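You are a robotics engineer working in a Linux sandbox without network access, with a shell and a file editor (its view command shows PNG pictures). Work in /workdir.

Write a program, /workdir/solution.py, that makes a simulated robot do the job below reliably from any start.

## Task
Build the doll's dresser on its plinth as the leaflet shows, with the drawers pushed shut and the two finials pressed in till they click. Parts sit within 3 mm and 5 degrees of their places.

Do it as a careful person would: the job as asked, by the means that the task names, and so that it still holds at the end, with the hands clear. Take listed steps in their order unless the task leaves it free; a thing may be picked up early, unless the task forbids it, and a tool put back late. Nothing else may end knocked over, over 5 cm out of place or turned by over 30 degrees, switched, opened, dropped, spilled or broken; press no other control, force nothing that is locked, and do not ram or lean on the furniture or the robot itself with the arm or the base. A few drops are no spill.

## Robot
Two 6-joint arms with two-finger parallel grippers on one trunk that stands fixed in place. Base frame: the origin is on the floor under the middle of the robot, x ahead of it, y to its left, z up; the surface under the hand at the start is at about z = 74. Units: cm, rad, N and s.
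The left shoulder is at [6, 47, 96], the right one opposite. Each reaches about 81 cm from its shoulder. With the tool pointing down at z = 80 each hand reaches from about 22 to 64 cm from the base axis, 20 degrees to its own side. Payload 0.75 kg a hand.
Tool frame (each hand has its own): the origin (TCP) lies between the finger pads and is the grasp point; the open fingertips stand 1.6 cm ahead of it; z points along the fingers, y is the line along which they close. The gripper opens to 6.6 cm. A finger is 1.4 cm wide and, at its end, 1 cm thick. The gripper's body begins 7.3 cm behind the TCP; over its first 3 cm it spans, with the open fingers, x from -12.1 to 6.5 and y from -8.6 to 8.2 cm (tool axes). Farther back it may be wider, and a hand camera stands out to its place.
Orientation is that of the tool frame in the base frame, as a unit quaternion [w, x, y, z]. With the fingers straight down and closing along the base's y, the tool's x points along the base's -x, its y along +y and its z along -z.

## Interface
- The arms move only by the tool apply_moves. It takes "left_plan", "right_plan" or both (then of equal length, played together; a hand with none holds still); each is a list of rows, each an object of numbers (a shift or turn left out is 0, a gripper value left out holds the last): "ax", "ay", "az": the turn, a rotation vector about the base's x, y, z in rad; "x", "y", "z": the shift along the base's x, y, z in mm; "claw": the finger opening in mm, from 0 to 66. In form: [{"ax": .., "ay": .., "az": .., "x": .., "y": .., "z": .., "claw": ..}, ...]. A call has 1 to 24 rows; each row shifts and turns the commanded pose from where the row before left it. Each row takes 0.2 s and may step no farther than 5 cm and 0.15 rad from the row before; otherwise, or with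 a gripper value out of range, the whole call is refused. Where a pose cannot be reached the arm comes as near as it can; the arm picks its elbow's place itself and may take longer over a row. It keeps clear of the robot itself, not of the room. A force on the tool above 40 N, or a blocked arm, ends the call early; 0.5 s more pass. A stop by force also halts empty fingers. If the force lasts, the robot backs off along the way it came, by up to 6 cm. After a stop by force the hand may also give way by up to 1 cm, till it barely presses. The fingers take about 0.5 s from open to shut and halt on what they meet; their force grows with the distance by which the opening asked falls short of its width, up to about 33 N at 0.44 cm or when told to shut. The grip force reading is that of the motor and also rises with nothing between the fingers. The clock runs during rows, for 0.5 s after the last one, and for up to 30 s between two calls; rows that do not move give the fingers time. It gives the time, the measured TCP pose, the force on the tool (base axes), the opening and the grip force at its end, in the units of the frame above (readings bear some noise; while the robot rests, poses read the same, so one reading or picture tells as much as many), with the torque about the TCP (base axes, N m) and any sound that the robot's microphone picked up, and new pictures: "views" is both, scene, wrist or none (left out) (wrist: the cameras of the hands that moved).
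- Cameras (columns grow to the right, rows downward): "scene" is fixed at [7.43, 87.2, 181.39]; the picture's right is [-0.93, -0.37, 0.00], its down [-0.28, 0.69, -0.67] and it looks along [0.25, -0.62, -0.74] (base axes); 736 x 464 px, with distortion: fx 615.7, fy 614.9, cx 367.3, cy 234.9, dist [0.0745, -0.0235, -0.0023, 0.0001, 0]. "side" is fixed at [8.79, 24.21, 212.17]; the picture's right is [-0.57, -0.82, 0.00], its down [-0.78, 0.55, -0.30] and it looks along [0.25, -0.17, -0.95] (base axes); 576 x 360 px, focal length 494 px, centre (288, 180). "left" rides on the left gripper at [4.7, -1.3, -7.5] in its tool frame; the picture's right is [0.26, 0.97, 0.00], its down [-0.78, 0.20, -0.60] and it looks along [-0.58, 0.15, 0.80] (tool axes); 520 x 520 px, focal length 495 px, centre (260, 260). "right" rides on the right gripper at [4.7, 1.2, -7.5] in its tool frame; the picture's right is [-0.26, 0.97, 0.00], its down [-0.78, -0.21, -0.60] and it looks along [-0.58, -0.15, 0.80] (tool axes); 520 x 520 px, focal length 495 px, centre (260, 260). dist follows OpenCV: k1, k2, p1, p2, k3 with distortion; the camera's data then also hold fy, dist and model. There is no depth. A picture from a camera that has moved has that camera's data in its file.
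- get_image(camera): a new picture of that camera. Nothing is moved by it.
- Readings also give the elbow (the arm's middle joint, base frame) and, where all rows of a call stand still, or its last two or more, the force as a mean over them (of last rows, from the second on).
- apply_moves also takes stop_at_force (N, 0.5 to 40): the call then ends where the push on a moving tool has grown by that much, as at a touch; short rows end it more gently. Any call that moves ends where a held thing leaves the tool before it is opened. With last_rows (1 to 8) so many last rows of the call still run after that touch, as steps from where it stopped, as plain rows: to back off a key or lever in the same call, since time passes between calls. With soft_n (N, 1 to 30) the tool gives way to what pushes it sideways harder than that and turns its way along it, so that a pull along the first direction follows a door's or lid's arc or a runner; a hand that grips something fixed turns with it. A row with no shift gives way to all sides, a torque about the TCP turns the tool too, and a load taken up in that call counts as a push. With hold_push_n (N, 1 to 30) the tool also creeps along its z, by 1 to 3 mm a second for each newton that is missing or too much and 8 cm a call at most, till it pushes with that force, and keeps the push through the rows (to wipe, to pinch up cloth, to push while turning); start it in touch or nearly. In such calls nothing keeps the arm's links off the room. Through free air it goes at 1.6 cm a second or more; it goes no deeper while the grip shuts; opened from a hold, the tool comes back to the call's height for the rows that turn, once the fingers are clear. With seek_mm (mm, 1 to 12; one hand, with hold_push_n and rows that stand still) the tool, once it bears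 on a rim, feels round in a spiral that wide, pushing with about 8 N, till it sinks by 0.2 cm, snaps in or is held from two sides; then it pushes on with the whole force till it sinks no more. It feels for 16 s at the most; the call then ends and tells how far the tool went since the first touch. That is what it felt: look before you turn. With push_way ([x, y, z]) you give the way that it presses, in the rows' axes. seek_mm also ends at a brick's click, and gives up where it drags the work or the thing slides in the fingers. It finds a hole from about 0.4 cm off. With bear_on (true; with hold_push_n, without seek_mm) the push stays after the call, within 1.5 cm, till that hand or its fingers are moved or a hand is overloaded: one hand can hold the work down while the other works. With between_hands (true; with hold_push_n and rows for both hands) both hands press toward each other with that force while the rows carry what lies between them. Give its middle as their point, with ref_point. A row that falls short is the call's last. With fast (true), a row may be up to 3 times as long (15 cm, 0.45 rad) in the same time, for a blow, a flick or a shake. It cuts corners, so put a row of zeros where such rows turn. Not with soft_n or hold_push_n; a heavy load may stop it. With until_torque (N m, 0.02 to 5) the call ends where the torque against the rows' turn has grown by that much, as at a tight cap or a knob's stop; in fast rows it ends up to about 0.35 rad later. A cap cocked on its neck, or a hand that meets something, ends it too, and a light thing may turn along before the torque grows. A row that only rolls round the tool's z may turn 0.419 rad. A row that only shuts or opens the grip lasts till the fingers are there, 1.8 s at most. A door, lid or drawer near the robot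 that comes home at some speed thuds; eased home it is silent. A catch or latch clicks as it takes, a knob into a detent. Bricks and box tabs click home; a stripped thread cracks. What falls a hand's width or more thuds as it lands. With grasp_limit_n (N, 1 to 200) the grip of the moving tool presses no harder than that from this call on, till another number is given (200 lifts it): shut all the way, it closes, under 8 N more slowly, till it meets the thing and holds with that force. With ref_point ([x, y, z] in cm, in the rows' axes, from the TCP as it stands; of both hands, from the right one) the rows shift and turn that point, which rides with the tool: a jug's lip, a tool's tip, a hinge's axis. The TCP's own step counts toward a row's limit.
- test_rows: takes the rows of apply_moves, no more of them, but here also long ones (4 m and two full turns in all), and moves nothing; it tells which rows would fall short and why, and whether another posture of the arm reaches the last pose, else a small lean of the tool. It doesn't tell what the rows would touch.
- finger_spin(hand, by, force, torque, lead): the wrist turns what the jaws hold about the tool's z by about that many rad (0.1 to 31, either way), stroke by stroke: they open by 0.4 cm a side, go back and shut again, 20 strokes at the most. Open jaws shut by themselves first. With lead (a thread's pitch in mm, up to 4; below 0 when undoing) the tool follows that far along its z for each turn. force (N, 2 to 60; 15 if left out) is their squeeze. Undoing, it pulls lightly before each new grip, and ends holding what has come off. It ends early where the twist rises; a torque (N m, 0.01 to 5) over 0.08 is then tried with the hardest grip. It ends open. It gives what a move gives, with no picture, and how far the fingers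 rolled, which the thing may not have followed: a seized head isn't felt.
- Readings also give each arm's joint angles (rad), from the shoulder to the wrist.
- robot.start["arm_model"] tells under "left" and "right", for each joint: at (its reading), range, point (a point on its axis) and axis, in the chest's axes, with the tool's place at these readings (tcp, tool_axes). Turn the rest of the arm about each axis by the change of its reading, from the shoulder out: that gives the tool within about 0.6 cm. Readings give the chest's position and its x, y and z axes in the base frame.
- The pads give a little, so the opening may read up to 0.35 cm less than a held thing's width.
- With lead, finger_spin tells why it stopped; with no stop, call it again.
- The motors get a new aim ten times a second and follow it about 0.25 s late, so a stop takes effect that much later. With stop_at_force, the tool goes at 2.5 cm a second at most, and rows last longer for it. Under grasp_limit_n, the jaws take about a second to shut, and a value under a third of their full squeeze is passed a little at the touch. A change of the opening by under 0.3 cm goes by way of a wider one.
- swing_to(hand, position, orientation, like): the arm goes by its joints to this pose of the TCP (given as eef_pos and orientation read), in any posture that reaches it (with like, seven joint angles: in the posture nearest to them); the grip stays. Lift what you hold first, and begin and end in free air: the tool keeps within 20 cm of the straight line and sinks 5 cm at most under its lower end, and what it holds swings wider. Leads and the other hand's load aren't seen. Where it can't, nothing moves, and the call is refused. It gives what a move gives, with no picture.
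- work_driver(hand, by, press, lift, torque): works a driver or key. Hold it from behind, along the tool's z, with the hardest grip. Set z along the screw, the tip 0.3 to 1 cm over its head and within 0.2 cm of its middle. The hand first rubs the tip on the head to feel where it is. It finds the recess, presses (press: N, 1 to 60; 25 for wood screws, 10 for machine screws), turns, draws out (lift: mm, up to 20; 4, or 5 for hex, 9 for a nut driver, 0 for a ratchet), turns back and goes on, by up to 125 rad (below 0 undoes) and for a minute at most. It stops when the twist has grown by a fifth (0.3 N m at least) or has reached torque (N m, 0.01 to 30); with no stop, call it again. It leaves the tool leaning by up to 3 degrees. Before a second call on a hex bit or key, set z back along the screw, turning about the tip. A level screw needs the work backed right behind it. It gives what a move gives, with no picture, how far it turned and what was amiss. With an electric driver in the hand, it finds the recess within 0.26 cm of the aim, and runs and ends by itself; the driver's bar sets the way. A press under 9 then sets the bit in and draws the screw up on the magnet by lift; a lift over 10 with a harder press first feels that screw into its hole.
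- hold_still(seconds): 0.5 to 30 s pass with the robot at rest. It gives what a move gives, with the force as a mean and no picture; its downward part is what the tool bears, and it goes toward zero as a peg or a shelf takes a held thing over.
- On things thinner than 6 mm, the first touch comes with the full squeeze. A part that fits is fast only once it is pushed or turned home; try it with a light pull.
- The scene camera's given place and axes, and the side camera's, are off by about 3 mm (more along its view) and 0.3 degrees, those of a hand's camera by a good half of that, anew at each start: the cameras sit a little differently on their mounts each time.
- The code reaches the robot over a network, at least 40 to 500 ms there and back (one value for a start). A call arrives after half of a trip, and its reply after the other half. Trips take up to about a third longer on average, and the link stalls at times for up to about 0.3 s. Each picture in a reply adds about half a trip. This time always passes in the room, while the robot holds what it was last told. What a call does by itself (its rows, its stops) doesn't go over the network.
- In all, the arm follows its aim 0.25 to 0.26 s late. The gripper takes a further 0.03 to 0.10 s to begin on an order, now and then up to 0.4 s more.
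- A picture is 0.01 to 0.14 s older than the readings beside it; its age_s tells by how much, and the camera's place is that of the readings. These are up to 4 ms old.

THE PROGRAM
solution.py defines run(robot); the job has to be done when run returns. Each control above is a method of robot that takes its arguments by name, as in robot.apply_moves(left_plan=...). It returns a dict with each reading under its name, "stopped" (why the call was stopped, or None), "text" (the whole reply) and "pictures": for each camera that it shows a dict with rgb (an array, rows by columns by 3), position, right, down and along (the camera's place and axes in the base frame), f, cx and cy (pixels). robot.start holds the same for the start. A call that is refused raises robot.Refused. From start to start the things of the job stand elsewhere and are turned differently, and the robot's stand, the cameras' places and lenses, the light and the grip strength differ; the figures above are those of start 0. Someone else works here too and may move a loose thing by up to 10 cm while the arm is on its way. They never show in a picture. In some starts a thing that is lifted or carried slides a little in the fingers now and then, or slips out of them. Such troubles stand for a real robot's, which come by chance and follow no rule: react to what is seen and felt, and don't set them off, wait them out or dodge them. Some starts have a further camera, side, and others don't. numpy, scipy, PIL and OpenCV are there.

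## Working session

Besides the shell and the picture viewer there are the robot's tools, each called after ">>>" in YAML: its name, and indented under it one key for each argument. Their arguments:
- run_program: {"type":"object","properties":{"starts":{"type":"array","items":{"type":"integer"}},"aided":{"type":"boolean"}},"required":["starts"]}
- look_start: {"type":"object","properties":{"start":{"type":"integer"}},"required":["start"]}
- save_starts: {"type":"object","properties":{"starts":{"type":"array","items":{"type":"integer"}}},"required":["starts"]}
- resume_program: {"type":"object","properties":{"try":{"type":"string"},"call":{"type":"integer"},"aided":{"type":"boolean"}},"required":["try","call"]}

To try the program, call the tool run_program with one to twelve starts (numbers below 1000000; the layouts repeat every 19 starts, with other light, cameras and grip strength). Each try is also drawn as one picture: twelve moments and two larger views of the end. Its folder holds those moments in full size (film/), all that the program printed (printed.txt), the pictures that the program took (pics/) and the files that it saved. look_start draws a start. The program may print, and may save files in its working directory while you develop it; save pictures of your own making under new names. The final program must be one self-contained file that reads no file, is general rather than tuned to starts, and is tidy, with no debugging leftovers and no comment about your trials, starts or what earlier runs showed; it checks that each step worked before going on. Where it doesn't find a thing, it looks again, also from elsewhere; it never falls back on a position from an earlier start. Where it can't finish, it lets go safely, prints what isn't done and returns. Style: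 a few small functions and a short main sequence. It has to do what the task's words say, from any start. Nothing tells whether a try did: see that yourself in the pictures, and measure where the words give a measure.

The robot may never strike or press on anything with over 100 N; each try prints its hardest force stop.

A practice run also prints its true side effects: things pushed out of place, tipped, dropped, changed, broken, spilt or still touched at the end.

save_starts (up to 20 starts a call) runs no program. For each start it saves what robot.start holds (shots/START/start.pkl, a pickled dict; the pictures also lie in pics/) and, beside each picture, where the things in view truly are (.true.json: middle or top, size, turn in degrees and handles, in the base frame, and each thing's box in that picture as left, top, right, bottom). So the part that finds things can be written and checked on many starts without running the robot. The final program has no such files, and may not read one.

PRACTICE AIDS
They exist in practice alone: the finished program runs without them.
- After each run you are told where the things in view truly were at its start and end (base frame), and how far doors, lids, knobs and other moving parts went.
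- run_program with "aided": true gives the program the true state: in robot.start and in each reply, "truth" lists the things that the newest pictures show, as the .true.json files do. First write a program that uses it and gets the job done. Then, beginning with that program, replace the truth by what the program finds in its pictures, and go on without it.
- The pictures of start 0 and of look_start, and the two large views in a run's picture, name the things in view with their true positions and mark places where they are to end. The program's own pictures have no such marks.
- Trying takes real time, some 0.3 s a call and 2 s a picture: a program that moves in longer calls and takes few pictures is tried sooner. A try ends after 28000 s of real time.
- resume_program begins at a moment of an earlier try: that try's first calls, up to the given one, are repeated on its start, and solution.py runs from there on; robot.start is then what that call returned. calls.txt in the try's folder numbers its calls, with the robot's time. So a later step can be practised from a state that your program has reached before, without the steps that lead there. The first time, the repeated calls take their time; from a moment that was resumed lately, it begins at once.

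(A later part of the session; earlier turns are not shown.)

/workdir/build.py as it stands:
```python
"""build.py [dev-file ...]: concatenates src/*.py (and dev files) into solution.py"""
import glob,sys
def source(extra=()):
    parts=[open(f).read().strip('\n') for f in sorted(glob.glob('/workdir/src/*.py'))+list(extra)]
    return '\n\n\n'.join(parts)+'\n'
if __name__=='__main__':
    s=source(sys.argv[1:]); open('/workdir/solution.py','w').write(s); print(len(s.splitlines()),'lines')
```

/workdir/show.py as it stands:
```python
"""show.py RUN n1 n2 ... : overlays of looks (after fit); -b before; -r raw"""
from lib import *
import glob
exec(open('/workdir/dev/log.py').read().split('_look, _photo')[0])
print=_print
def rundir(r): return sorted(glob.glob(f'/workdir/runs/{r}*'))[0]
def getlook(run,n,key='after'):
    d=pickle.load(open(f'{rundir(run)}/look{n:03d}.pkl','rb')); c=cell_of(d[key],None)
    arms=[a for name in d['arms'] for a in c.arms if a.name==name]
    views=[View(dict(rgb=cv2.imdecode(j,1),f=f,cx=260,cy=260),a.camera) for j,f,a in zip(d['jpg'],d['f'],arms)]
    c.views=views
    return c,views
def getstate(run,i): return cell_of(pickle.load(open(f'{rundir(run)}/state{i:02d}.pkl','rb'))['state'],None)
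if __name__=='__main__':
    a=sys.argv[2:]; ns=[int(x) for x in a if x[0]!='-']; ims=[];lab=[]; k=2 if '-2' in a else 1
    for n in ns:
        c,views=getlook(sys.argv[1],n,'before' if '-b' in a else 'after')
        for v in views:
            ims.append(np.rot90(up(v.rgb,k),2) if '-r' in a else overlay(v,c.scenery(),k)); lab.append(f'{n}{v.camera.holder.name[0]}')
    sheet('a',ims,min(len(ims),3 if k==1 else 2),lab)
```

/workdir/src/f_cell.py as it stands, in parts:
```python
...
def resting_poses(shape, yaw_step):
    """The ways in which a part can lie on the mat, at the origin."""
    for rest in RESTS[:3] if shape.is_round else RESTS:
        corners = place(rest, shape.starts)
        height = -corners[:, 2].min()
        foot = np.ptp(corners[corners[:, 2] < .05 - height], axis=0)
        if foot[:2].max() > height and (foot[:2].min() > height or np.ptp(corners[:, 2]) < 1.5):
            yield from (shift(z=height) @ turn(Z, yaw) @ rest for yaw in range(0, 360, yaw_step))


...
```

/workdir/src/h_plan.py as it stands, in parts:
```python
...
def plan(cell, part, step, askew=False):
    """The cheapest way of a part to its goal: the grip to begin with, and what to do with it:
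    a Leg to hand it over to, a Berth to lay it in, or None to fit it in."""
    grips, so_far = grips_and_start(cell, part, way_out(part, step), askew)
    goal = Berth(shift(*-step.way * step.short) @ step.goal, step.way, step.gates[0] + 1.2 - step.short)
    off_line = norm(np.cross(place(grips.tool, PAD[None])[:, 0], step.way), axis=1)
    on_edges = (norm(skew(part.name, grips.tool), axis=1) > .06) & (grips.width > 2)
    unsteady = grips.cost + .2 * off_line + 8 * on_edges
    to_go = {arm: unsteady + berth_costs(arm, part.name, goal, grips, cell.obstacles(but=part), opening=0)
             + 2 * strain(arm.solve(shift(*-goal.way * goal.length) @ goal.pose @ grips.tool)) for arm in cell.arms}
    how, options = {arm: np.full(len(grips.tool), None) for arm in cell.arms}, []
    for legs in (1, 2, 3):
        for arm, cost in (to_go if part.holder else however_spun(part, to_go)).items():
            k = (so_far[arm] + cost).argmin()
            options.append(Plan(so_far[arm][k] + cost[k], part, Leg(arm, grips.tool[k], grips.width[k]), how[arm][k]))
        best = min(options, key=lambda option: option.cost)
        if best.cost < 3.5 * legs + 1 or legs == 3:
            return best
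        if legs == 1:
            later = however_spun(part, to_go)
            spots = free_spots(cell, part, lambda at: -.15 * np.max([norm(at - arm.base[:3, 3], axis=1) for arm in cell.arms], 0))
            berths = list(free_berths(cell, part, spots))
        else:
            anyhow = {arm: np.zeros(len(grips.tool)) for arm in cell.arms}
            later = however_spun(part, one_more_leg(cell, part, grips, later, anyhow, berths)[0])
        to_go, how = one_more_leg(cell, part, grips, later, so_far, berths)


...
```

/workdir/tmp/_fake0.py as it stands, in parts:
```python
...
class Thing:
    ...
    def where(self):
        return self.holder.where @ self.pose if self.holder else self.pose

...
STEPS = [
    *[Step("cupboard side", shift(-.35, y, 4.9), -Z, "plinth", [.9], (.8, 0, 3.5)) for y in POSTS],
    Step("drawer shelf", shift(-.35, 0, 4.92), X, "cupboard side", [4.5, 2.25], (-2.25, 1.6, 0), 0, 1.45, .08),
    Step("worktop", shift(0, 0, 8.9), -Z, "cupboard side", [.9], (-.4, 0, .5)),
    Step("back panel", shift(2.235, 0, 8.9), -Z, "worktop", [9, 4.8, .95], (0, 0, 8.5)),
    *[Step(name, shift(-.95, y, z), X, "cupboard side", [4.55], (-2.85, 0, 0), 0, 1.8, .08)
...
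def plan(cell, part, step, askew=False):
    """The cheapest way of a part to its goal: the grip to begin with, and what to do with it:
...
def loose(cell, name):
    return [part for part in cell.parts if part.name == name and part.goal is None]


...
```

```bash
cd /workdir && cat > tmp/t90.py <<'EOF'
import os; os.environ['OMP_NUM_THREADS']='1'; os.environ['OPENBLAS_NUM_THREADS']='1'
import sys,time; sys.path.insert(0,'/workdir')
from show import *
for a in sys.argv[1:]:
    run,k=a.split(':'); k=int(k); c=getstate(run,k); step=STEPS[k]
    t=time.time()
    for part in loose(c,step.name):
        b=plan(c,part,step); print(a,part.where[:3,3],f"cost {b.cost:.1f} {b.leg.arm.name} w{b.leg.width} then {type(b.then).__name__} {time.time()-t:.0f}s",flush=True)
EOF
timeout 500 python3 tmp/t90.py 022_start60:15 022_start60:16 022_start61:15 022_start58:15 022_start59:15 022_start75:15
```

```text
022_start60:15 [  0.5  -30.8    1.84] cost inf left w1.4 then NoneType 8s
022_start60:15 [  6.   -30.8    1.84] cost inf left w1.4 then NoneType 15s
022_start60:16 [  6.   -30.8    1.84] cost 3.0 right w1.4 then NoneType 2s
022_start61:15 [  0.51 -30.8    1.84] cost 4.3 left w1.4 then NoneType 3s
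022_start61:15 [  6.01 -30.8    1.84] cost inf left w1.4 then NoneType 12s
022_start58:15 [  0.5  -30.8    1.84] cost 3.1 right w1.4 then NoneType 4s
022_start58:15 [  6.   -30.8    1.84] cost 3.1 right w1.4 then NoneType 7s
022_start59:15 [  0.52 -30.8    1.84] cost 2.3 right w1.4 then NoneType 3s
022_start59:15 [  6.03 -30.79   1.84] cost 2.3 right w1.4 then NoneType 7s
022_start75:15 [  0.5  -30.8    1.84] cost inf left w1.4 then NoneType 7s
022_start75:15 [  6.   -30.8    1.84] cost inf left w1.4 then NoneType 13s
```

```bash
cd /workdir && awk '/STEP 15/,/STEP 16/' runs/022_start60/log.txt | grep -v " move \|look" | cut -c1-220 | head -30;  awk '/STEP 15/,/STEP 16/' runs/022_start75/log.txt | grep -v " move \|look" | cut -c1-220 | head -30; sed -i 's/for rest in RESTS\[:3\] if shape.is_round else RESTS:/for rest in RESTS[:6] if shape.is_round else RESTS:/' src/f_cell.py; timeout 500 python3 tmp/t90.py 022_start60:15
```

```text
[648 1688s] === STEP 15 finial
[648 1688s] take finial at [  0.5  -30.8    1.84] right w1.4 at [0.  0.  0.1] z[ 0.87  0.   -0.5 ] cam[-0.5  0.  -0.9]
[650 1724s]      finial 44/51 at [  0.51 -30.8    1.85] [ 0.1 -0.   0. ] changed +0.1 +0.0 +0.1|+0.1 -0.0 +0.0 true-est -0.1 -0.0 -0.5 yaw 0 tilt 0
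[654 1735s] lay_down [-17.   -7.    0.7] [[-0.0, 0.5, -0.9], [-0.0, -0.9, -0.5], [-1.0, 0.0, 0.0]]
[658 1780s]      finial 71/75 at [-16.99  -7.03   4.03] [ 108.4   28.8 -112.4] changed +0.6 -0.1 +1.3|-0.3 -1.7 +0.4 true-est -1.1 -1.7 -3.3 yaw 209 tilt 89
[660 1784s] let_go 
[663 1790s] take finial at [-17.01  -6.82   0.7 ] left w1.4 at [0. 0. 0.] z[ 0.99  0.   -0.1 ] cam[0.1 0.  1. ]
[667 1835s]      finial 78/80 at [-16.87  -7.04   0.7 ] [ 109.8   30.2 -110. ] changed +1.3 -2.2 +0.0|-0.1 +0.1 +0.8 true-est -1.3 -0.6 -0.0 yaw 210 tilt 90
[672 1849s] fit_in finial to [ 0.8   4.   19.16]
[678 1874s]      finial 54/56 togo 2.42 off +3.8 -0.7 +24.3|-0.1 -0.6 -0.3 changed +0.3 -0.2 +0.5|+0.0 +0.1 +0.2 true-est +1.2 -1.3 -1.9 yaw -14 tilt 1
[678 1874s] pass_gate 0.85
[682 1883s]      finial 42/45 togo 0.86 off +1.5 -0.8 +9.0|+0.4 -0.7 -0.1 changed -0.0 -0.0 +0.0|+0.0 -0.4 +0.1 true-est +0.5 -0.2 -1.6 yaw -14 tilt 0
[682 1883s]         mate plate shelf [ 0.8   0.   14.95] 51/79 off -2.2 -0.1 -0.4|-0.9 -0.6 +0.2 true-est +2.2 -0.9 -0.1 yaw 0 tilt 0
[685 1887s]      finial 53/58 togo 1.41 off +1.7 -0.9 +14.6|+0.1 -0.5 +0.0 changed -0.1 +0.0 +0.1|+0.1 -0.4 +0.0 true-est +0.3 -0.1 -1.2 yaw -14 tilt 0
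[685 1887s]         mate plate shelf [ 0.8   0.   14.95] 41/68 off -2.1 -0.0 -0.4|-0.5 -0.5 +0.1 true-est +2.1 -1.0 -0.1 yaw 0 tilt 0
[689 1897s]      finial 33/36 togo 0.23 off +1.2 +0.9 +2.9|+0.3 +0.5 +0.4 changed +0.0 -0.0 +0.1|-0.0 -0.2 -0.1 true-est -0.2 -0.9 -0.5 yaw -14 tilt 1
[689 1897s]         mate plate shelf [ 0.8   0.   14.95] 48/69 off -1.9 -0.2 -0.4|-1.0 -0.6 +0.2 true-est +1.9 +0.2 -0.1 yaw 0 tilt 1
[691 1904s]    !! apply_moves None ['heard: snap'] 
[691 1904s] let_go 
[694 1910s] seat 
[696 1910s]      finial 66/66 togo 0.05 off +0.3 -0.2 +0.9|-0.3 +0.2 +0.0 changed +0.3 -0.2 +0.2|-0.3 +0.2 +0.0 true-est +0.7 +0.2 -0.5 yaw -14 tilt 0
[696 1910s]         mate plate shelf [ 0.8   0.   14.95] 40/110 off -2.9 -0.4 -0.8|-2.6 -1.0 +0.4 true-est +2.9 -0.6 +0.3 yaw 0 tilt 0
[696 1910s] === STEP 16 finial
[626 1588s] === STEP 15 finial
[626 1588s] take finial at [  0.5  -30.8    1.84] right w1.4 at [0.  0.  0.1] z[ 0.41  0.   -0.91] cam[-0.9  0.  -0.4]
[629 1625s]      finial 43/46 at [  0.57 -30.81   1.85] [-0.1  0.1 -0. ] changed +0.7 -0.1 +0.1|-0.1 +0.1 -0.0 true-est -0.7 +0.1 -0.5 yaw 0 tilt 0
[634 1638s] lay_down [-17.   -1.    0.7] [[-0.0, 0.5, -0.9], [-0.0, -0.9, -0.5], [-1.0, 0.0, 0.0]]
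[638 1674s]      finial 42/47 at [-16.74  -0.99   4.44] [ 111.4   29.7 -110. ] changed +1.5 -0.1 -0.0|-0.0 +0.6 +0.0 true-est -0.6 -2.1 -2.4 yaw 210 tilt 89
[640 1679s] let_go 
[643 1684s] take finial at [-16.91  -0.7    0.7 ] left w1.4 at [0. 0. 0.] z[ 0.99  0.   -0.1 ] cam[0.1 0.  1. ]
[649 1734s]      finial 73/79 at [-16.85  -0.66   0.7 ] [ 110.3   29.7 -110.3] changed +0.7 +0.4 +0.0|-0.0 +0.0 +0.1 true-est -2.5 -0.4 -0.0 yaw 210 tilt 90
[654 1746s] fit_in finial to [ 0.8   4.   19.16]
[660 1769s]      finial 53/56 togo 2.23 off -2.1 -0.2 +22.3|+0.1 -0.7 -0.5 changed -1.4 -0.1 +1.0|+0.0 +1.0 +0.2 true-est +1.1 +0.2 -0.9 yaw 9 tilt 1
[660 1769s] pass_gate 0.85
[666 1782s]      finial 32/34 togo 0.15 off +0.7 -0.5 +2.0|+0.2 +0.5 -0.1 changed -0.1 -0.0 -0.1|+0.0 -0.5 +0.1 true-est +0.3 +0.5 -0.6 yaw 9 tilt 1
[666 1782s]         mate plate shelf [ 0.8   0.   14.95] 61/87 off -2.6 +0.1 -0.5|-0.9 -0.8 +0.1 true-est +2.6 -0.1 -0.0 yaw 0 tilt 0
[668 1791s]    !! apply_moves None ['heard: snap'] 
[668 1791s] let_go 
[671 1797s] seat 
[673 1797s]      finial 67/68 togo 0.01 off +0.4 -0.3 +0.6|-0.2 +0.2 +0.0 changed +0.4 -0.3 +0.5|-0.2 +0.2 +0.0 true-est +0.6 +0.3 -0.2 yaw 9 tilt 0
[673 1797s]         mate plate shelf [ 0.8   0.   14.95] 56/126 off -2.7 +0.0 -0.8|-2.7 -1.0 -0.1 true-est +2.7 -0.0 +0.3 yaw 0 tilt 0
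[673 1797s] === STEP 16 finial
022_start60:15 [  0.5  -30.8    1.84] cost 9.7 right w1.4 then Berth 21s
022_start60:15 [  6.   -30.8    1.84] cost 9.8 right w1.4 then Berth 40s
```

```bash
cd /workdir && sed -i 's/for rest in RESTS\[:6\] if shape.is_round else RESTS:/for rest in RESTS[-1:] if shape.is_round else RESTS:/' src/f_cell.py; timeout 500 python3 tmp/t90.py 022_start60:15 022_start75:15 022_start61:15; python3 build.py dev/log.py dev/drop.py && tail -5 solution.py
```

```text
022_start60:15 [  0.5  -30.8    1.84] cost inf left w1.4 then NoneType 26s
022_start60:15 [  6.   -30.8    1.84] cost inf left w1.4 then NoneType 41s
022_start75:15 [  0.5  -30.8    1.84] cost inf left w1.4 then NoneType 14s
022_start75:15 [  6.   -30.8    1.84] cost inf left w1.4 then NoneType 27s
022_start61:15 [  0.51 -30.8    1.84] cost 4.3 left w1.4 then NoneType 3s
022_start61:15 [  6.01 -30.8    1.84] cost inf left w1.4 then NoneType 20s
2338 lines
            stand_clear(cell)
            step = cell.open_steps[0]
            STEPS[:], cell.setbacks = [s for s in STEPS if s is not step], 0
            for name in cell.lost: KIT[name] = sum(p.name == name for p in cell.parts)
    print('end')
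```

```bash
cd /workdir && sed -i 's/to_go, how = one_more_leg(cell, part, grips, later, so_far, berths)/to_go, how = one_more_leg(cell, part, grips, later, however_spun(part, so_far), berths)/' src/h_plan.py; timeout 500 python3 tmp/t90.py 022_start60:15 022_start75:15 022_start61:15 022_start63:14
```

```text
022_start60:15 [  0.5  -30.8    1.84] cost 9.7 right w1.4 then NoneType 29s
022_start60:15 [  6.   -30.8    1.84] cost 9.7 right w1.4 then NoneType 57s
022_start75:15 [  0.5  -30.8    1.84] cost 9.3 right w1.4 then NoneType 27s
022_start75:15 [  6.   -30.8    1.84] cost 9.4 right w1.4 then NoneType 53s
022_start61:15 [  0.51 -30.8    1.84] cost 4.3 left w1.4 then NoneType 3s
022_start61:15 [  6.01 -30.8    1.84] cost 9.6 right w1.4 then NoneType 32s
022_start63:14 [-11.  -18.2   1.3] cost 2.2 left w3.7 then NoneType 1s
```

```bash
cd /workdir && python3 build.py dev/log.py dev/drop.py
```

```text
2338 lines
```

>>> run_program:
  starts: [76,77,78,79,80,81,83,84,85,86,91,94]
  aided: true

```text
start 76: the program ran to its end; ended at 1748 s after 493 calls; force stops 0; side effects: none; picture: runs/023_start76/film.png
truly, at the start (base frame, cm): cupboard side middle [37.7, 20.0, 81.1], turned -90.0 degrees; cupboard side middle [37.7, 24.7, 81.1], turned -90.0 degrees; cupboard side middle [37.7, 29.4, 81.1], turned -90.0 degrees; drawer shelf middle [50.5, -10.7, 77.6], turned -90.0 degrees; dresser worktop middle [59.2, -10.7, 77.8], turned -90.0 degrees; back panel middle [60.8, 33.0, 85.0], turned -90.0 degrees; red doll drawer middle [44.5, 11.7, 78.0], turned -108.0 degrees; red doll drawer middle [46.3, 29.0, 78.0], turned -63.0 degrees; blue doll drawer middle [45.5, -23.3, 78.0], turned -90.0 degrees; blue doll drawer middle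 [36.5, -23.3, 78.0], turned -90.0 degrees; rack side middle [37.4, 34.5, 81.6], turned -90.0 degrees; rack side middle [37.4, 39.0, 81.6], turned -90.0 degrees; plate shelf middle [36.5, -10.7, 77.6], turned -90.0 degrees; plate shelf middle [54.9, 29.0, 77.6], turned -90.0 degrees; cornice middle [43.0, -10.7, 77.8], turned -90.0 degrees; finial middle [54.5, -23.3, 78.3], turned -90.0 degrees
truly, at the end (base frame, cm): cupboard side middle [53.7, 1.3, 81.4], turned -90.0 degrees; cupboard side middle [53.7, 7.4, 81.4], turned -90.0 degrees; cupboard side middle [53.7, 13.6, 81.4], turned -90.0 degrees; drawer shelf middle [53.5, -9.6, 77.4], turned -89.0 degrees; dresser worktop middle [59.2, -10.7, 77.8], turned -90.0 degrees; back panel middle [60.8, 33.0, 85.0], turned -90.0 degrees; red doll drawer middle [53.3, 10.5, 79.4], turned -90.0 degrees; red doll drawer middle [54.8, 4.3, 79.4], turned -90.0 degrees; blue doll drawer middle [46.9, 23.4, 78.0], turned 0.0 degrees; blue doll drawer middle [46.1, 33.4, 78.0], turned -90.0 degrees; rack side middle [37.4, 34.5, 81.6], turned -90.0 degrees; rack side middle [37.4, 39.0, 81.6], turned -90.0 degrees; plate shelf middle [36.5, -10.7, 77.6], turned -90.0 degrees; plate shelf middle [54.9, 29.0, 77.6], turned -90.0 degrees; cornice middle [43.1, -10.7, 77.8], turned -90.0 degrees; finial middle [54.5, -23.3, 78.3], turned -90.0 degrees
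[493 1747s] real 3718 cpu 756 step 5 | s. | Traceback (most recent call last):
  File "solution.py", line 2274, in run
    globals().get('dev_run', _run)(Spy(robot))
    ~~~~~~~~~~~~~~~~~~~~~~~~~~~~~~^^^^^^^^^^^^
  File "solution.py", line 2331, in dev_run
    build(cell)
    ~~~~~^^^^^^
  File "solution.py", line 2054, in build
    advance(cell)
    ~~~~~~~^^^^^^
  File "solution.py", line 2318, in advance
    if DEV['t'] > CAP: raise SystemError('time cap')
                       ^^^^^^^^^^^^^^^^^^^^^^^^^^^^^
SystemError: time cap

start 77: the program ran to its end; ended at 1633 s after 440 calls; force stops 0; side effects: none; picture: runs/023_start77/film.png
truly, at the start (base frame, cm): cupboard side middle [32.7, 20.0, 81.1], turned -90.0 degrees; cupboard side middle [32.7, 24.7, 81.1], turned -90.0 degrees; cupboard side middle [32.7, 29.4, 81.1], turned -90.0 degrees; drawer shelf middle [45.5, -10.7, 77.6], turned -90.0 degrees; dresser worktop middle [54.2, -10.7, 77.8], turned -90.0 degrees; back panel middle [55.8, 33.0, 85.0], turned -90.0 degrees; red doll drawer middle [38.9, 13.7, 78.0], turned 41.0 degrees; red doll drawer middle [43.4, 28.6, 78.0], turned 104.0 degrees; blue doll drawer middle [38.4, 2.2, 78.0], turned 56.0 degrees; blue doll drawer middle [31.5, -23.3, 78.0], turned -90.0 degrees; rack side middle [32.4, 34.5, 81.6], turned -90.0 degrees; rack side middle [32.4, 39.0, 81.6], turned -90.0 degrees; plate shelf middle [31.5, -10.7, 77.6], turned -90.0 degrees; plate shelf middle [49.9, 29.0, 77.6], turned -90.0 degrees; cornice middle [38.0, -10.7, 77.8], turned -90.0 degrees; finial middle [49.5, -23.3, 78.3], turned -90.0 degrees
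truly, at the end (base frame, cm): cupboard side middle [48.6, 1.3, 81.4], turned -90.0 degrees; cupboard side middle [48.7, 13.7, 81.4], turned -90.0 degrees; cupboard side middle [32.7, 29.4, 81.1], turned -90.0 degrees; drawer shelf middle [45.5, -10.7, 77.6], turned -90.0 degrees; dresser worktop middle [49.0, 7.5, 85.4], turned -90.0 degrees; back panel middle [55.8, 33.0, 85.0], turned -90.0 degrees; red doll drawer middle [38.9, 13.7, 78.0], turned 41.0 degrees; red doll drawer middle [43.4, 28.6, 78.0], turned 104.0 degrees; blue doll drawer middle [38.4, 2.2, 78.0], turned 56.0 degrees; blue doll drawer middle [31.5, -23.3, 78.0], turned -90.0 degrees; rack side middle [36.4, 32.3, 81.4], turned -90.0 degrees; rack side middle [47.7, -2.7, 81.4], turned -89.0 degrees; plate shelf middle [31.5, -10.7, 77.6], turned -90.0 degrees; plate shelf middle [49.9, 29.0, 77.6], turned -90.0 degrees; cornice middle [38.0, -10.7, 77.8], turned -90.0 degrees; finial middle [49.5, -23.3, 78.3], turned -90.0 degrees
[440 1633s] real 3426 cpu 652 step 4 | de | Traceback (most recent call last):
  File "solution.py", line 2274, in run
    globals().get('dev_run', _run)(Spy(robot))
    ~~~~~~~~~~~~~~~~~~~~~~~~~~~~~~^^^^^^^^^^^^
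  File "solution.py", line 2331, in dev_run
    build(cell)
    ~~~~~^^^^^^
  File "solution.py", line 2054, in build
    advance(cell)
    ~~~~~~~^^^^^^
  File "solution.py", line 2318, in advance
    if DEV['t'] > CAP: raise SystemError('time cap')
                       ^^^^^^^^^^^^^^^^^^^^^^^^^^^^^
SystemError: time cap

start 78: the program ran to its end; ended at 1613 s after 586 calls; force stops 0; side effects: none; picture: runs/023_start78/film.png
truly, at the start (base frame, cm): cupboard side middle [32.7, 15.0, 81.1], turned -90.0 degrees; cupboard side middle [32.7, 19.7, 81.1], turned -90.0 degrees; cupboard side middle [32.7, 24.4, 81.1], turned -90.0 degrees; drawer shelf middle [45.5, -15.7, 77.6], turned -90.0 degrees; dresser worktop middle [54.2, -15.7, 77.8], turned -90.0 degrees; back panel middle [55.8, 28.0, 85.0], turned -90.0 degrees; red doll drawer middle [37.1, 7.7, 78.0], turned 8.0 degrees; red doll drawer middle [39.8, 31.4, 78.0], turned 120.0 degrees; blue doll drawer middle [43.9, -27.6, 78.0], turned -105.0 degrees; blue doll drawer middle [30.6, -27.6, 78.0], turned 75.0 degrees; rack side middle [32.4, 29.5, 81.6], turned -90.0 degrees; rack side middle [32.4, 34.0, 81.6], turned -90.0 degrees; plate shelf middle [31.5, -15.7, 77.6], turned -90.0 degrees; plate shelf middle [49.9, 24.0, 77.6], turned -90.0 degrees; cornice middle [38.0, -15.7, 77.8], turned -90.0 degrees; finial middle [49.5, -28.3, 78.3], turned -90.0 degrees
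truly, at the end (base frame, cm): cupboard side middle [48.7, 8.7, 81.4], turned -90.0 degrees; cupboard side middle [48.7, -3.8, 81.4], turned -90.0 degrees; cupboard side middle [32.7, 24.4, 81.1], turned -90.0 degrees; drawer shelf middle [45.5, -15.7, 77.6], turned -90.0 degrees; dresser worktop middle [49.1, 2.4, 85.4], turned -90.0 degrees; back panel middle [55.8, 28.0, 85.0], turned -90.0 degrees; red doll drawer middle [37.1, 7.7, 78.0], turned 8.0 degrees; red doll drawer middle [39.8, 31.4, 78.0], turned 120.0 degrees; blue doll drawer middle [43.9, -27.6, 78.0], turned -105.0 degrees; blue doll drawer middle [30.6, -27.6, 78.0], turned 75.0 degrees; rack side middle [49.8, 1.5, 86.2], turned 8.0 degrees; rack side middle [49.7, -3.4, 89.9], turned -90.0 degrees; plate shelf middle [31.5, -15.7, 77.6], turned -90.0 degrees; plate shelf middle [49.9, 24.0, 77.6], turned -90.0 degrees; cornice middle [49.9, 3.0, 93.5], turned -90.0 degrees; finial middle [49.5, -28.3, 78.3], turned -90.0 degrees
[586 1612s] real 4052 cpu 938 step 4 | s. | Traceback (most recent call last):
  File "solution.py", line 2274, in run
    globals().get('dev_run', _run)(Spy(robot))
    ~~~~~~~~~~~~~~~~~~~~~~~~~~~~~~^^^^^^^^^^^^
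  File "solution.py", line 2331, in dev_run
    build(cell)
    ~~~~~^^^^^^
  File "solution.py", line 2054, in build
    advance(cell)
    ~~~~~~~^^^^^^
  File "solution.py", line 2318, in advance
    if DEV['t'] > CAP: raise SystemError('time cap')
                       ^^^^^^^^^^^^^^^^^^^^^^^^^^^^^
SystemError: time cap

start 79: the program ran to its end; ended at 1648 s after 467 calls; force stops 0; side effects: none; picture: runs/023_start79/film.png
truly, at the start (base frame, cm): cupboard side middle [37.7, 25.0, 81.1], turned -90.0 degrees; cupboard side middle [37.7, 29.7, 81.1], turned -90.0 degrees; cupboard side middle [37.7, 34.4, 81.1], turned -90.0 degrees; drawer shelf middle [50.5, -5.7, 77.6], turned -90.0 degrees; dresser worktop middle [59.2, -5.7, 77.8], turned -90.0 degrees; back panel middle [60.8, 38.0, 85.0], turned -90.0 degrees; red doll drawer middle [38.2, 8.0, 78.0], turned -173.0 degrees; red doll drawer middle [47.5, 41.3, 78.0], turned -117.0 degrees; blue doll drawer middle [45.5, -18.3, 78.0], turned -90.0 degrees; blue doll drawer middle [36.5, -18.3, 78.0], turned -90.0 degrees; rack side middle [37.4, 39.5, 81.6], turned -90.0 degrees; rack side middle [37.4, 44.0, 81.6], turned -90.0 degrees; plate shelf middle [36.5, -5.7, 77.6], turned -90.0 degrees; plate shelf middle [54.9, 34.0, 77.6], turned -90.0 degrees; cornice middle [43.0, -5.7, 77.8], turned -90.0 degrees; finial middle [54.5, -18.3, 78.3], turned -90.0 degrees
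truly, at the end (base frame, cm): cupboard side middle [53.6, 6.3, 81.4], turned -90.0 degrees; cupboard side middle [53.6, 12.5, 81.4], turned -90.0 degrees; cupboard side middle [53.6, 18.7, 81.4], turned -90.0 degrees; drawer shelf middle [46.6, -0.9, 77.9], turned -80.0 degrees; dresser worktop middle [59.2, -5.7, 77.8], turned -90.0 degrees; back panel middle [60.8, 38.0, 85.0], turned -90.0 degrees; red doll drawer middle [45.9, 38.6, 78.0], turned 150.0 degrees; red doll drawer middle [53.3, 15.6, 79.4], turned -90.0 degrees; blue doll drawer middle [45.4, -15.7, 78.9], turned -84.0 degrees; blue doll drawer middle [47.3, 9.2, 78.0], turned -90.0 degrees; rack side middle [37.4, 39.5, 81.6], turned -90.0 degrees; rack side middle [37.4, 44.0, 81.6], turned -90.0 degrees; plate shelf middle [36.5, -5.7, 77.6], turned -90.0 degrees; plate shelf middle [54.9, 34.0, 77.6], turned -90.0 degrees; cornice middle [43.1, -5.7, 77.8], turned -90.0 degrees; finial middle [54.5, -18.3, 78.3], turned -90.0 degrees
[467 1648s] real 3569 cpu 694 step 3 | er | Traceback (most recent call last):
  File "solution.py", line 2274, in run
    globals().get('dev_run', _run)(Spy(robot))
    ~~~~~~~~~~~~~~~~~~~~~~~~~~~~~~^^^^^^^^^^^^
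  File "solution.py", line 2331, in dev_run
    build(cell)
    ~~~~~^^^^^^
  File "solution.py", line 2054, in build
    advance(cell)
    ~~~~~~~^^^^^^
  File "solution.py", line 2318, in advance
    if DEV['t'] > CAP: raise SystemError('time cap')
                       ^^^^^^^^^^^^^^^^^^^^^^^^^^^^^
SystemError: time cap

start 80: the program ran to its end; ended at 1152 s after 359 calls; force stops 2, the hardest at 40 N; side effects: none; picture: runs/023_start80/film.png
truly, at the start (base frame, cm): cupboard side middle [32.7, 30.0, 81.1], turned -90.0 degrees; cupboard side middle [32.7, 34.7, 81.1], turned -90.0 degrees; cupboard side middle [32.7, 39.4, 81.1], turned -90.0 degrees; drawer shelf middle [45.5, -0.7, 77.6], turned -90.0 degrees; dresser worktop middle [54.2, -0.7, 77.8], turned -90.0 degrees; back panel middle [55.8, 43.0, 85.0], turned -90.0 degrees; red doll drawer middle [32.1, 20.6, 78.0], turned 40.0 degrees; red doll drawer middle [39.6, 35.6, 78.0], turned 0.0 degrees; blue doll drawer middle [40.5, -13.3, 78.0], turned -90.0 degrees; blue doll drawer middle [31.5, -13.3, 78.0], turned -90.0 degrees; rack side middle [32.4, 44.5, 81.6], turned -90.0 degrees; rack side middle [32.4, 49.0, 81.6], turned -90.0 degrees; plate shelf middle [31.5, -0.7, 77.6], turned -90.0 degrees; plate shelf middle [49.9, 39.0, 77.6], turned -90.0 degrees; cornice middle [38.0, -0.7, 77.8], turned -90.0 degrees; finial middle [49.5, -13.3, 78.3], turned -90.0 degrees
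truly, at the end (base frame, cm): cupboard side middle [48.7, 11.3, 81.4], turned -90.0 degrees; cupboard side middle [48.6, 23.7, 81.4], turned -90.0 degrees; cupboard side middle [32.6, 39.4, 81.1], turned -90.0 degrees; drawer shelf middle [45.4, -0.7, 77.6], turned -90.0 degrees; dresser worktop middle [49.0, 17.5, 85.4], turned -90.0 degrees; back panel middle [55.8, 43.0, 85.0], turned -90.0 degrees; red doll drawer middle [32.1, 20.6, 78.0], turned 40.0 degrees; red doll drawer middle [39.6, 35.6, 78.0], turned 0.0 degrees; blue doll drawer middle [40.5, -13.3, 78.0], turned -90.0 degrees; blue doll drawer middle [31.5, -13.3, 78.0], turned -90.0 degrees; rack side middle [49.7, 11.4, 89.9], turned -90.0 degrees; rack side middle [49.7, 23.8, 89.9], turned -90.0 degrees; plate shelf middle [31.3, -0.7, 77.6], turned -85.0 degrees; plate shelf middle [49.9, 39.0, 77.6], turned -90.0 degrees; cornice middle [49.9, 17.6, 94.4], turned -90.0 degrees; finial middle [49.8, 21.6, 95.7], turned -29.0 degrees
[359 1151s] real 2115 cpu 262 step 7 | rnice has slipped out of the fingers. | Trying again: the left arm stopped: stopped in row 7 (left hand): the force on the tool passed its limit at 40 N (the readings are from after the stop); the commanded pose is now the measured one. | Trying again: the left arm stopped: stopped in row 4 (left hand): the force on the tool passed its limit at 40 N (the readings are from after the stop); the commanded pose is now the measured one. | Trying again: the finial has slipped out of the fingers. | end

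start 81: the program ran to its end; ended at 1610 s after 503 calls; force stops 0; side effects: none; picture: runs/023_start81/film.png
truly, at the start (base frame, cm): cupboard side middle [32.7, 15.0, 81.1], turned -90.0 degrees; cupboard side middle [32.7, 19.7, 81.1], turned -90.0 degrees; cupboard side middle [32.7, 24.4, 81.1], turned -90.0 degrees; drawer shelf middle [45.5, -15.7, 77.6], turned -90.0 degrees; dresser worktop middle [54.2, -15.7, 77.8], turned -90.0 degrees; back panel middle [55.8, 28.0, 85.0], turned -90.0 degrees; red doll drawer middle [43.2, 30.8, 78.0], turned -70.0 degrees; red doll drawer middle [40.3, 6.3, 78.0], turned -103.0 degrees; blue doll drawer middle [39.4, -2.2, 78.0], turned 120.0 degrees; blue doll drawer middle [30.7, -4.4, 78.0], turned -3.0 degrees; rack side middle [32.4, 29.5, 81.6], turned -90.0 degrees; rack side middle [32.4, 34.0, 81.6], turned -90.0 degrees; plate shelf middle [31.5, -15.7, 77.6], turned -90.0 degrees; plate shelf middle [49.9, 24.0, 77.6], turned -90.0 degrees; cornice middle [38.0, -15.7, 77.8], turned -90.0 degrees; finial middle [49.5, -28.3, 78.3], turned -90.0 degrees
truly, at the end (base frame, cm): cupboard side middle [48.7, -3.6, 81.4], turned -90.0 degrees; cupboard side middle [32.7, 22.3, 80.9], turned -89.0 degrees; cupboard side middle [32.7, 25.1, 81.1], turned -90.0 degrees; drawer shelf middle [45.5, -15.7, 77.6], turned -90.0 degrees; dresser worktop middle [54.2, -15.7, 77.8], turned -90.0 degrees; back panel middle [55.8, 28.0, 85.0], turned -90.0 degrees; red doll drawer middle [43.2, 30.8, 78.0], turned -70.0 degrees; red doll drawer middle [40.3, 6.3, 78.0], turned -103.0 degrees; blue doll drawer middle [39.1, -2.2, 78.0], turned 122.0 degrees; blue doll drawer middle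 [30.7, -4.4, 78.0], turned -3.0 degrees; rack side middle [32.4, 29.5, 81.6], turned -90.0 degrees; rack side middle [32.4, 34.0, 81.6], turned -90.0 degrees; plate shelf middle [31.5, -15.7, 77.6], turned -90.0 degrees; plate shelf middle [49.9, 24.0, 77.6], turned -90.0 degrees; cornice middle [38.1, -15.7, 77.8], turned -90.0 degrees; finial middle [49.5, -28.3, 78.3], turned -90.0 degrees
[503 1610s] real 3578 cpu 668 step 1 | n. | Traceback (most recent call last):
  File "solution.py", line 2274, in run
    globals().get('dev_run', _run)(Spy(robot))
    ~~~~~~~~~~~~~~~~~~~~~~~~~~~~~~^^^^^^^^^^^^
  File "solution.py", line 2331, in dev_run
    build(cell)
    ~~~~~^^^^^^
  File "solution.py", line 2054, in build
    advance(cell)
    ~~~~~~~^^^^^^
  File "solution.py", line 2318, in advance
    if DEV['t'] > CAP: raise SystemError('time cap')
                       ^^^^^^^^^^^^^^^^^^^^^^^^^^^^^
SystemError: time cap

start 83: the program ran to its end; ended at 1552 s after 488 calls; force stops 0; side effects: none; picture: runs/023_start83/film.png
truly, at the start (base frame, cm): cupboard side middle [37.7, 15.0, 81.1], turned -90.0 degrees; cupboard side middle [37.7, 19.7, 81.1], turned -90.0 degrees; cupboard side middle [37.7, 24.4, 81.1], turned -90.0 degrees; drawer shelf middle [50.5, -15.7, 77.6], turned -90.0 degrees; dresser worktop middle [59.2, -15.7, 77.8], turned -90.0 degrees; back panel middle [60.8, 28.0, 85.0], turned -90.0 degrees; red doll drawer middle [48.6, 18.9, 78.0], turned 0.0 degrees; red doll drawer middle [48.9, 32.5, 78.0], turned 174.0 degrees; blue doll drawer middle [45.5, -28.3, 78.0], turned -90.0 degrees; blue doll drawer middle [45.6, 4.0, 78.0], turned -92.0 degrees; rack side middle [37.4, 29.5, 81.6], turned -90.0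 degrees; rack side middle [37.4, 34.0, 81.6], turned -90.0 degrees; plate shelf middle [36.5, -15.7, 77.6], turned -90.0 degrees; plate shelf middle [54.9, 24.0, 77.6], turned -90.0 degrees; cornice middle [43.0, -15.7, 77.8], turned -90.0 degrees; finial middle [54.5, -28.3, 78.3], turned -90.0 degrees
truly, at the end (base frame, cm): cupboard side middle [57.2, 3.9, 78.1], turned -180.0 degrees; cupboard side middle [53.6, -3.7, 81.4], turned -90.0 degrees; cupboard side middle [53.6, 8.7, 81.4], turned -90.0 degrees; drawer shelf middle [53.6, 2.6, 81.4], turned -90.0 degrees; dresser worktop middle [59.2, -15.7, 77.8], turned -90.0 degrees; back panel middle [60.8, 28.0, 85.0], turned -90.0 degrees; red doll drawer middle [48.6, 18.9, 78.0], turned 0.0 degrees; red doll drawer middle [50.1, 32.6, 78.0], turned 174.0 degrees; blue doll drawer middle [45.5, -28.3, 78.0], turned -90.0 degrees; blue doll drawer middle [44.0, 25.6, 78.0], turned 60.0 degrees; rack side middle [37.4, 29.5, 81.6], turned -90.0 degrees; rack side middle [37.4, 34.0, 81.6], turned -90.0 degrees; plate shelf middle [36.5, -15.7, 77.6], turned -90.0 degrees; plate shelf middle [54.9, 24.0, 77.6], turned -90.0 degrees; cornice middle [43.1, -15.7, 77.8], turned -90.0 degrees; finial middle [54.5, -28.3, 78.3], turned -90.0 degrees
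[488 1552s] real 3983 cpu 865 step 3 | s. | Traceback (most recent call last):
  File "solution.py", line 2274, in run
    globals().get('dev_run', _run)(Spy(robot))
    ~~~~~~~~~~~~~~~~~~~~~~~~~~~~~~^^^^^^^^^^^^
  File "solution.py", line 2331, in dev_run
    build(cell)
    ~~~~~^^^^^^
  File "solution.py", line 2054, in build
    advance(cell)
    ~~~~~~~^^^^^^
  File "solution.py", line 2318, in advance
    if DEV['t'] > CAP: raise SystemError('time cap')
                       ^^^^^^^^^^^^^^^^^^^^^^^^^^^^^
SystemError: time cap

start 84: the program ran to its end; ended at 1187 s after 446 calls; force stops 0; side effects: none; picture: runs/023_start84/film.png
truly, at the start (base frame, cm): cupboard side middle [37.7, 20.0, 81.1], turned -90.0 degrees; cupboard side middle [37.7, 24.7, 81.1], turned -90.0 degrees; cupboard side middle [37.7, 29.4, 81.1], turned -90.0 degrees; drawer shelf middle [50.5, -10.7, 77.6], turned -90.0 degrees; dresser worktop middle [59.2, -10.7, 77.8], turned -90.0 degrees; back panel middle [60.8, 33.0, 85.0], turned -90.0 degrees; red doll drawer middle [42.1, 4.3, 78.0], turned 28.0 degrees; red doll drawer middle [45.2, 36.8, 78.0], turned 66.0 degrees; blue doll drawer middle [45.5, -23.3, 78.0], turned -90.0 degrees; blue doll drawer middle [36.5, -23.3, 78.0], turned -90.0 degrees; rack side middle [37.4, 34.5, 81.6], turned -90.0 degrees; rack side middle [37.4, 39.0, 81.6], turned -90.0 degrees; plate shelf middle [36.5, -10.7, 77.6], turned -90.0 degrees; plate shelf middle [54.9, 29.0, 77.6], turned -90.0 degrees; cornice middle [43.0, -10.7, 77.8], turned -90.0 degrees; finial middle [54.5, -23.3, 78.3], turned -90.0 degrees
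truly, at the end (base frame, cm): cupboard side middle [53.7, 1.3, 81.4], turned -90.0 degrees; cupboard side middle [53.7, 13.7, 81.4], turned -90.0 degrees; cupboard side middle [53.7, 7.5, 81.4], turned -90.0 degrees; drawer shelf middle [53.6, 7.5, 81.4], turned -90.0 degrees; dresser worktop middle [54.0, 7.5, 85.4], turned -90.0 degrees; back panel middle [56.2, 7.5, 85.4], turned -90.0 degrees; red doll drawer middle [42.1, 4.3, 78.0], turned 28.0 degrees; red doll drawer middle [45.2, 36.8, 78.0], turned 66.0 degrees; blue doll drawer middle [45.5, -23.3, 78.0], turned -90.0 degrees; blue doll drawer middle [36.5, -23.3, 78.0], turned -90.0 degrees; rack side middle [37.4, 34.5, 81.6], turned -90.0 degrees; rack side middle [37.4, 39.0, 81.6], turned -90.0 degrees; plate shelf middle [36.5, -10.7, 77.6], turned -90.0 degrees; plate shelf middle [54.9, 29.0, 77.6], turned -90.0 degrees; cornice middle [43.1, -10.7, 77.8], turned -90.0 degrees; finial middle [54.5, -23.3, 78.3], turned -90.0 degrees
[446 1186s] real 2401 cpu 320 step 5 | rs. | Trying again: the left arm stopped: injected drop. | Trying again: the right arm stopped: injected drop. | Trying again: the right arm stopped: stopped in row 12 (right hand): the held thing left the tool; the commanded pose is now the measured one. | Trying again: the right arm stopped: injected drop. | Trying again: the left arm does not get its fingers round the worktop. | Trying again: the left arm stopped: injected drop. | Trying again: the back panel has shifted in the fingers. | end

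start 85: the program ran to its end; ended at 1631 s after 541 calls; force stops 0; side effects: none; picture: runs/023_start85/film.png
truly, at the start (base frame, cm): cupboard side middle [32.7, 15.0, 81.1], turned -90.0 degrees; cupboard side middle [32.7, 19.7, 81.1], turned -90.0 degrees; cupboard side middle [32.7, 24.4, 81.1], turned -90.0 degrees; drawer shelf middle [45.5, -15.7, 77.6], turned -90.0 degrees; dresser worktop middle [54.2, -15.7, 77.8], turned -90.0 degrees; back panel middle [55.8, 28.0, 85.0], turned -90.0 degrees; red doll drawer middle [33.1, 5.6, 78.0], turned -103.0 degrees; red doll drawer middle [39.7, 32.2, 78.0], turned 175.0 degrees; blue doll drawer middle [43.8, -27.4, 78.0], turned -94.0 degrees; blue doll drawer middle [31.5, -28.3, 78.0], turned -90.0 degrees; rack side middle [32.4, 29.5, 81.6], turned -90.0 degrees; rack side middle [32.4, 34.0, 81.6], turned -90.0 degrees; plate shelf middle [31.5, -15.7, 77.6], turned -90.0 degrees; plate shelf middle [49.9, 24.0, 77.6], turned -90.0 degrees; cornice middle [38.0, -15.7, 77.8], turned -90.0 degrees; finial middle [49.5, -28.3, 78.3], turned -90.0 degrees
truly, at the end (base frame, cm): cupboard side middle [48.7, -3.7, 81.4], turned -90.0 degrees; cupboard side middle [48.7, 8.7, 81.4], turned -90.0 degrees; cupboard side middle [32.7, 24.4, 81.1], turned -90.0 degrees; drawer shelf middle [45.5, -15.7, 77.6], turned -90.0 degrees; dresser worktop middle [49.0, 2.4, 85.4], turned -90.0 degrees; back panel middle [55.8, 28.0, 85.0], turned -90.0 degrees; red doll drawer middle [33.1, 5.6, 78.0], turned -102.0 degrees; red doll drawer middle [39.7, 32.2, 78.0], turned 175.0 degrees; blue doll drawer middle [43.8, -27.4, 78.0], turned -94.0 degrees; blue doll drawer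 middle [31.5, -28.3, 78.0], turned -90.0 degrees; rack side middle [34.4, 27.6, 81.4], turned -89.0 degrees; rack side middle [49.6, -3.5, 89.9], turned -90.0 degrees; plate shelf middle [29.3, -11.7, 77.2], turned -91.0 degrees; plate shelf middle [49.0, 2.6, 87.6], turned -90.0 degrees; cornice middle [38.1, -15.7, 77.8], turned -90.0 degrees; finial middle [49.5, -28.3, 78.3], turned -90.0 degrees
[541 1630s] real 3481 cpu 612 step 4 | s. | Traceback (most recent call last):
  File "solution.py", line 2274, in run
    globals().get('dev_run', _run)(Spy(robot))
    ~~~~~~~~~~~~~~~~~~~~~~~~~~~~~~^^^^^^^^^^^^
  File "solution.py", line 2331, in dev_run
    build(cell)
    ~~~~~^^^^^^
  File "solution.py", line 2054, in build
    advance(cell)
    ~~~~~~~^^^^^^
  File "solution.py", line 2318, in advance
    if DEV['t'] > CAP: raise SystemError('time cap')
                       ^^^^^^^^^^^^^^^^^^^^^^^^^^^^^
SystemError: time cap

start 86: the program ran to its end; ended at 1125 s after 383 calls; force stops 0; side effects: none; picture: runs/023_start86/film.png
truly, at the start (base frame, cm): cupboard side middle [32.7, 15.0, 81.1], turned -90.0 degrees; cupboard side middle [32.7, 19.7, 81.1], turned -90.0 degrees; cupboard side middle [32.7, 24.4, 81.1], turned -90.0 degrees; drawer shelf middle [45.5, -15.7, 77.6], turned -90.0 degrees; dresser worktop middle [54.2, -15.7, 77.8], turned -90.0 degrees; back panel middle [55.8, 28.0, 85.0], turned -90.0 degrees; red doll drawer middle [34.4, 10.0, 78.0], turned -100.0 degrees; red doll drawer middle [40.8, 27.5, 78.0], turned -90.0 degrees; blue doll drawer middle [40.5, -28.3, 78.0], turned -90.0 degrees; blue doll drawer middle [31.9, -28.6, 78.0], turned 144.0 degrees; rack side middle [32.4, 29.5, 81.6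], turned -90.0 degrees; rack side middle [32.4, 34.0, 81.6], turned -90.0 degrees; plate shelf middle [31.5, -15.7, 77.6], turned -90.0 degrees; plate shelf middle [49.9, 24.0, 77.6], turned -90.0 degrees; cornice middle [38.0, -15.7, 77.8], turned -90.0 degrees; finial middle [49.5, -28.3, 78.3], turned -90.0 degrees
truly, at the end (base frame, cm): cupboard side middle [48.7, -3.7, 81.4], turned -90.0 degrees; cupboard side middle [48.7, 8.7, 81.4], turned -90.0 degrees; cupboard side middle [32.7, 24.4, 81.1], turned -90.0 degrees; drawer shelf middle [45.5, -15.7, 77.6], turned -90.0 degrees; dresser worktop middle [49.0, 2.5, 85.4], turned -90.0 degrees; back panel middle [55.8, 28.0, 85.0], turned -90.0 degrees; red doll drawer middle [34.4, 10.0, 78.0], turned -100.0 degrees; red doll drawer middle [40.8, 27.5, 78.0], turned -90.0 degrees; blue doll drawer middle [40.5, -28.3, 78.0], turned -90.0 degrees; blue doll drawer middle [31.9, -28.6, 78.0], turned 144.0 degrees; rack side middle [49.7, 8.7, 89.9], turned -90.0 degrees; rack side middle [49.7, -3.7, 89.9], turned -90.0 degrees; plate shelf middle [35.0, -13.9, 76.8], turned -91.0 degrees; plate shelf middle [49.7, 2.5, 88.6], turned -90.0 degrees; cornice middle [49.9, 2.5, 94.4], turned -90.0 degrees; finial middle [49.5, -28.3, 78.3], turned -90.0 degrees
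[383 1125s] real 2686 cpu 419 step 6 | rm stopped: injected drop. | Trying again: the left arm stopped: injected drop. | Trying again: the plate shelf is not where it was. | Trying again: the plate shelf has slipped out of the fingers. | Trying again: the plate shelf cannot be brought to its place as it lies. | Trying again: the plate shelf cannot be brought to its place as it lies. | Trying again: the plate shelf cannot be brought to its place as it lies. | SKIP plate shelf | Trying again: the right arm stopped: injected drop. | end

start 91: the program ran to its end; ended at 1534 s after 472 calls; force stops 0; side effects: dr side1 is still touched; picture: runs/023_start91/film.png
truly, at the start (base frame, cm): cupboard side middle [37.7, 25.0, 81.1], turned -90.0 degrees; cupboard side middle [37.7, 29.7, 81.1], turned -90.0 degrees; cupboard side middle [37.7, 34.4, 81.1], turned -90.0 degrees; drawer shelf middle [50.5, -5.7, 77.6], turned -90.0 degrees; dresser worktop middle [59.2, -5.7, 77.8], turned -90.0 degrees; back panel middle [60.8, 38.0, 85.0], turned -90.0 degrees; red doll drawer middle [41.4, 8.6, 78.0], turned -114.0 degrees; red doll drawer middle [42.8, 43.6, 78.0], turned 90.0 degrees; blue doll drawer middle [45.5, -18.3, 78.0], turned -90.0 degrees; blue doll drawer middle [37.5, -18.1, 78.0], turned 25.0 degrees; rack side middle [37.4, 39.5, 81.6], turned -90.0 degrees; rack side middle [37.4, 44.0, 81.6], turned -90.0 degrees; plate shelf middle [36.5, -5.7, 77.6], turned -90.0 degrees; plate shelf middle [54.9, 34.0, 77.6], turned -90.0 degrees; cornice middle [43.0, -5.7, 77.8], turned -90.0 degrees; finial middle [54.5, -18.3, 78.3], turned -90.0 degrees
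truly, at the end (base frame, cm): cupboard side middle [54.2, 12.5, 81.8], turned -90.0 degrees; cupboard side middle [53.5, 6.5, 82.2], turned -90.0 degrees; cupboard side middle [47.2, 32.0, 78.7], turned -85.0 degrees; drawer shelf middle [50.5, -5.7, 77.6], turned -90.0 degrees; dresser worktop middle [59.2, -5.7, 77.8], turned -90.0 degrees; back panel middle [60.8, 38.0, 85.0], turned -90.0 degrees; red doll drawer middle [41.4, 8.6, 78.0], turned -114.0 degrees; red doll drawer middle [42.8, 43.6, 78.0], turned 90.0 degrees; blue doll drawer middle [45.5, -18.3, 78.0], turned -90.0 degrees; blue doll drawer middle [37.5, -18.1, 78.0], turned 25.0 degrees; rack side middle [37.4, 39.5, 81.6], turned -90.0 degrees; rack side middle [37.4, 44.0, 81.6], turned -90.0 degrees; plate shelf middle [36.5, -5.7, 77.6], turned -90.0 degrees; plate shelf middle [54.9, 34.0, 77.6], turned -90.0 degrees; cornice middle [43.1, -5.7, 77.8], turned -90.0 degrees; finial middle [54.5, -18.3, 78.3], turned -90.0 degrees
[472 1534s] real 3443 cpu 677 step 2 | p. | Traceback (most recent call last):
  File "solution.py", line 2274, in run
    globals().get('dev_run', _run)(Spy(robot))
    ~~~~~~~~~~~~~~~~~~~~~~~~~~~~~~^^^^^^^^^^^^
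  File "solution.py", line 2331, in dev_run
    build(cell)
    ~~~~~^^^^^^
  File "solution.py", line 2054, in build
    advance(cell)
    ~~~~~~~^^^^^^
  File "solution.py", line 2318, in advance
    if DEV['t'] > CAP: raise SystemError('time cap')
                       ^^^^^^^^^^^^^^^^^^^^^^^^^^^^^
SystemError: time cap

start 94: the program ran to its end; ended at 1161 s after 398 calls; force stops 0; side effects: none; picture: runs/023_start94/film.png
truly, at the start (base frame, cm): cupboard side middle [42.7, 20.0, 81.1], turned -90.0 degrees; cupboard side middle [42.7, 24.7, 81.1], turned -90.0 degrees; cupboard side middle [42.7, 29.4, 81.1], turned -90.0 degrees; drawer shelf middle [55.5, -10.7, 77.6], turned -90.0 degrees; dresser worktop middle [64.2, -10.7, 77.8], turned -90.0 degrees; back panel middle [65.8, 33.0, 85.0], turned -90.0 degrees; red doll drawer middle [42.9, 5.7, 78.0], turned -113.0 degrees; red doll drawer middle [50.5, 32.4, 78.0], turned 6.0 degrees; blue doll drawer middle [49.2, -23.6, 78.0], turned 167.0 degrees; blue doll drawer middle [40.5, -24.0, 78.0], turned -171.0 degrees; rack side middle [42.4, 34.5, 81.6], turned -90.0 degrees; rack side middle [42.4, 39.0, 81.6], turned -90.0 degrees; plate shelf middle [41.5, -10.7, 77.6], turned -90.0 degrees; plate shelf middle [59.9, 29.0, 77.6], turned -90.0 degrees; cornice middle [48.0, -10.7, 77.8], turned -90.0 degrees; finial middle [59.5, -23.3, 78.3], turned -90.0 degrees
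truly, at the end (base frame, cm): cupboard side middle [58.7, 13.7, 81.4], turned -90.0 degrees; cupboard side middle [58.6, 1.3, 81.4], turned -91.0 degrees; cupboard side middle [42.6, 29.4, 81.1], turned -90.0 degrees; drawer shelf middle [55.5, -9.7, 77.6], turned -86.0 degrees; dresser worktop middle [59.0, 7.5, 85.4], turned -90.0 degrees; back panel middle [65.8, 33.0, 85.0], turned -90.0 degrees; red doll drawer middle [42.9, 5.7, 78.0], turned -113.0 degrees; red doll drawer middle [50.5, 32.4, 78.0], turned 6.0 degrees; blue doll drawer middle [49.2, -23.6, 78.0], turned 167.0 degrees; blue doll drawer middle [40.5, -24.0, 78.0], turned -171.0 degrees; rack side middle [59.7, 1.3, 89.9], turned -90.0 degrees; rack side middle [59.8, 13.7, 89.9], turned -90.0 degrees; plate shelf middle [41.5, -10.7, 77.6], turned -90.0 degrees; plate shelf middle [59.9, 29.0, 77.6], turned -90.0 degrees; cornice middle [59.9, 7.4, 94.4], turned -90.0 degrees; finial middle [59.9, 3.4, 95.7], turned 78.0 degrees
[398 1160s] real 2622 cpu 403 step 7 | Trying again: the right arm stopped: injected drop. | Trying again: no free way for the left arm. | Trying again: the right arm stopped: injected drop. | Trying again: the left arm does not get there. | Trying again: the right arm stopped: injected drop. | Trying again: the right arm does not get its fingers round the finial. | Trying again: the right arm does not get its fingers round the finial. | Trying again: the right arm stopped: injected drop. | end
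```

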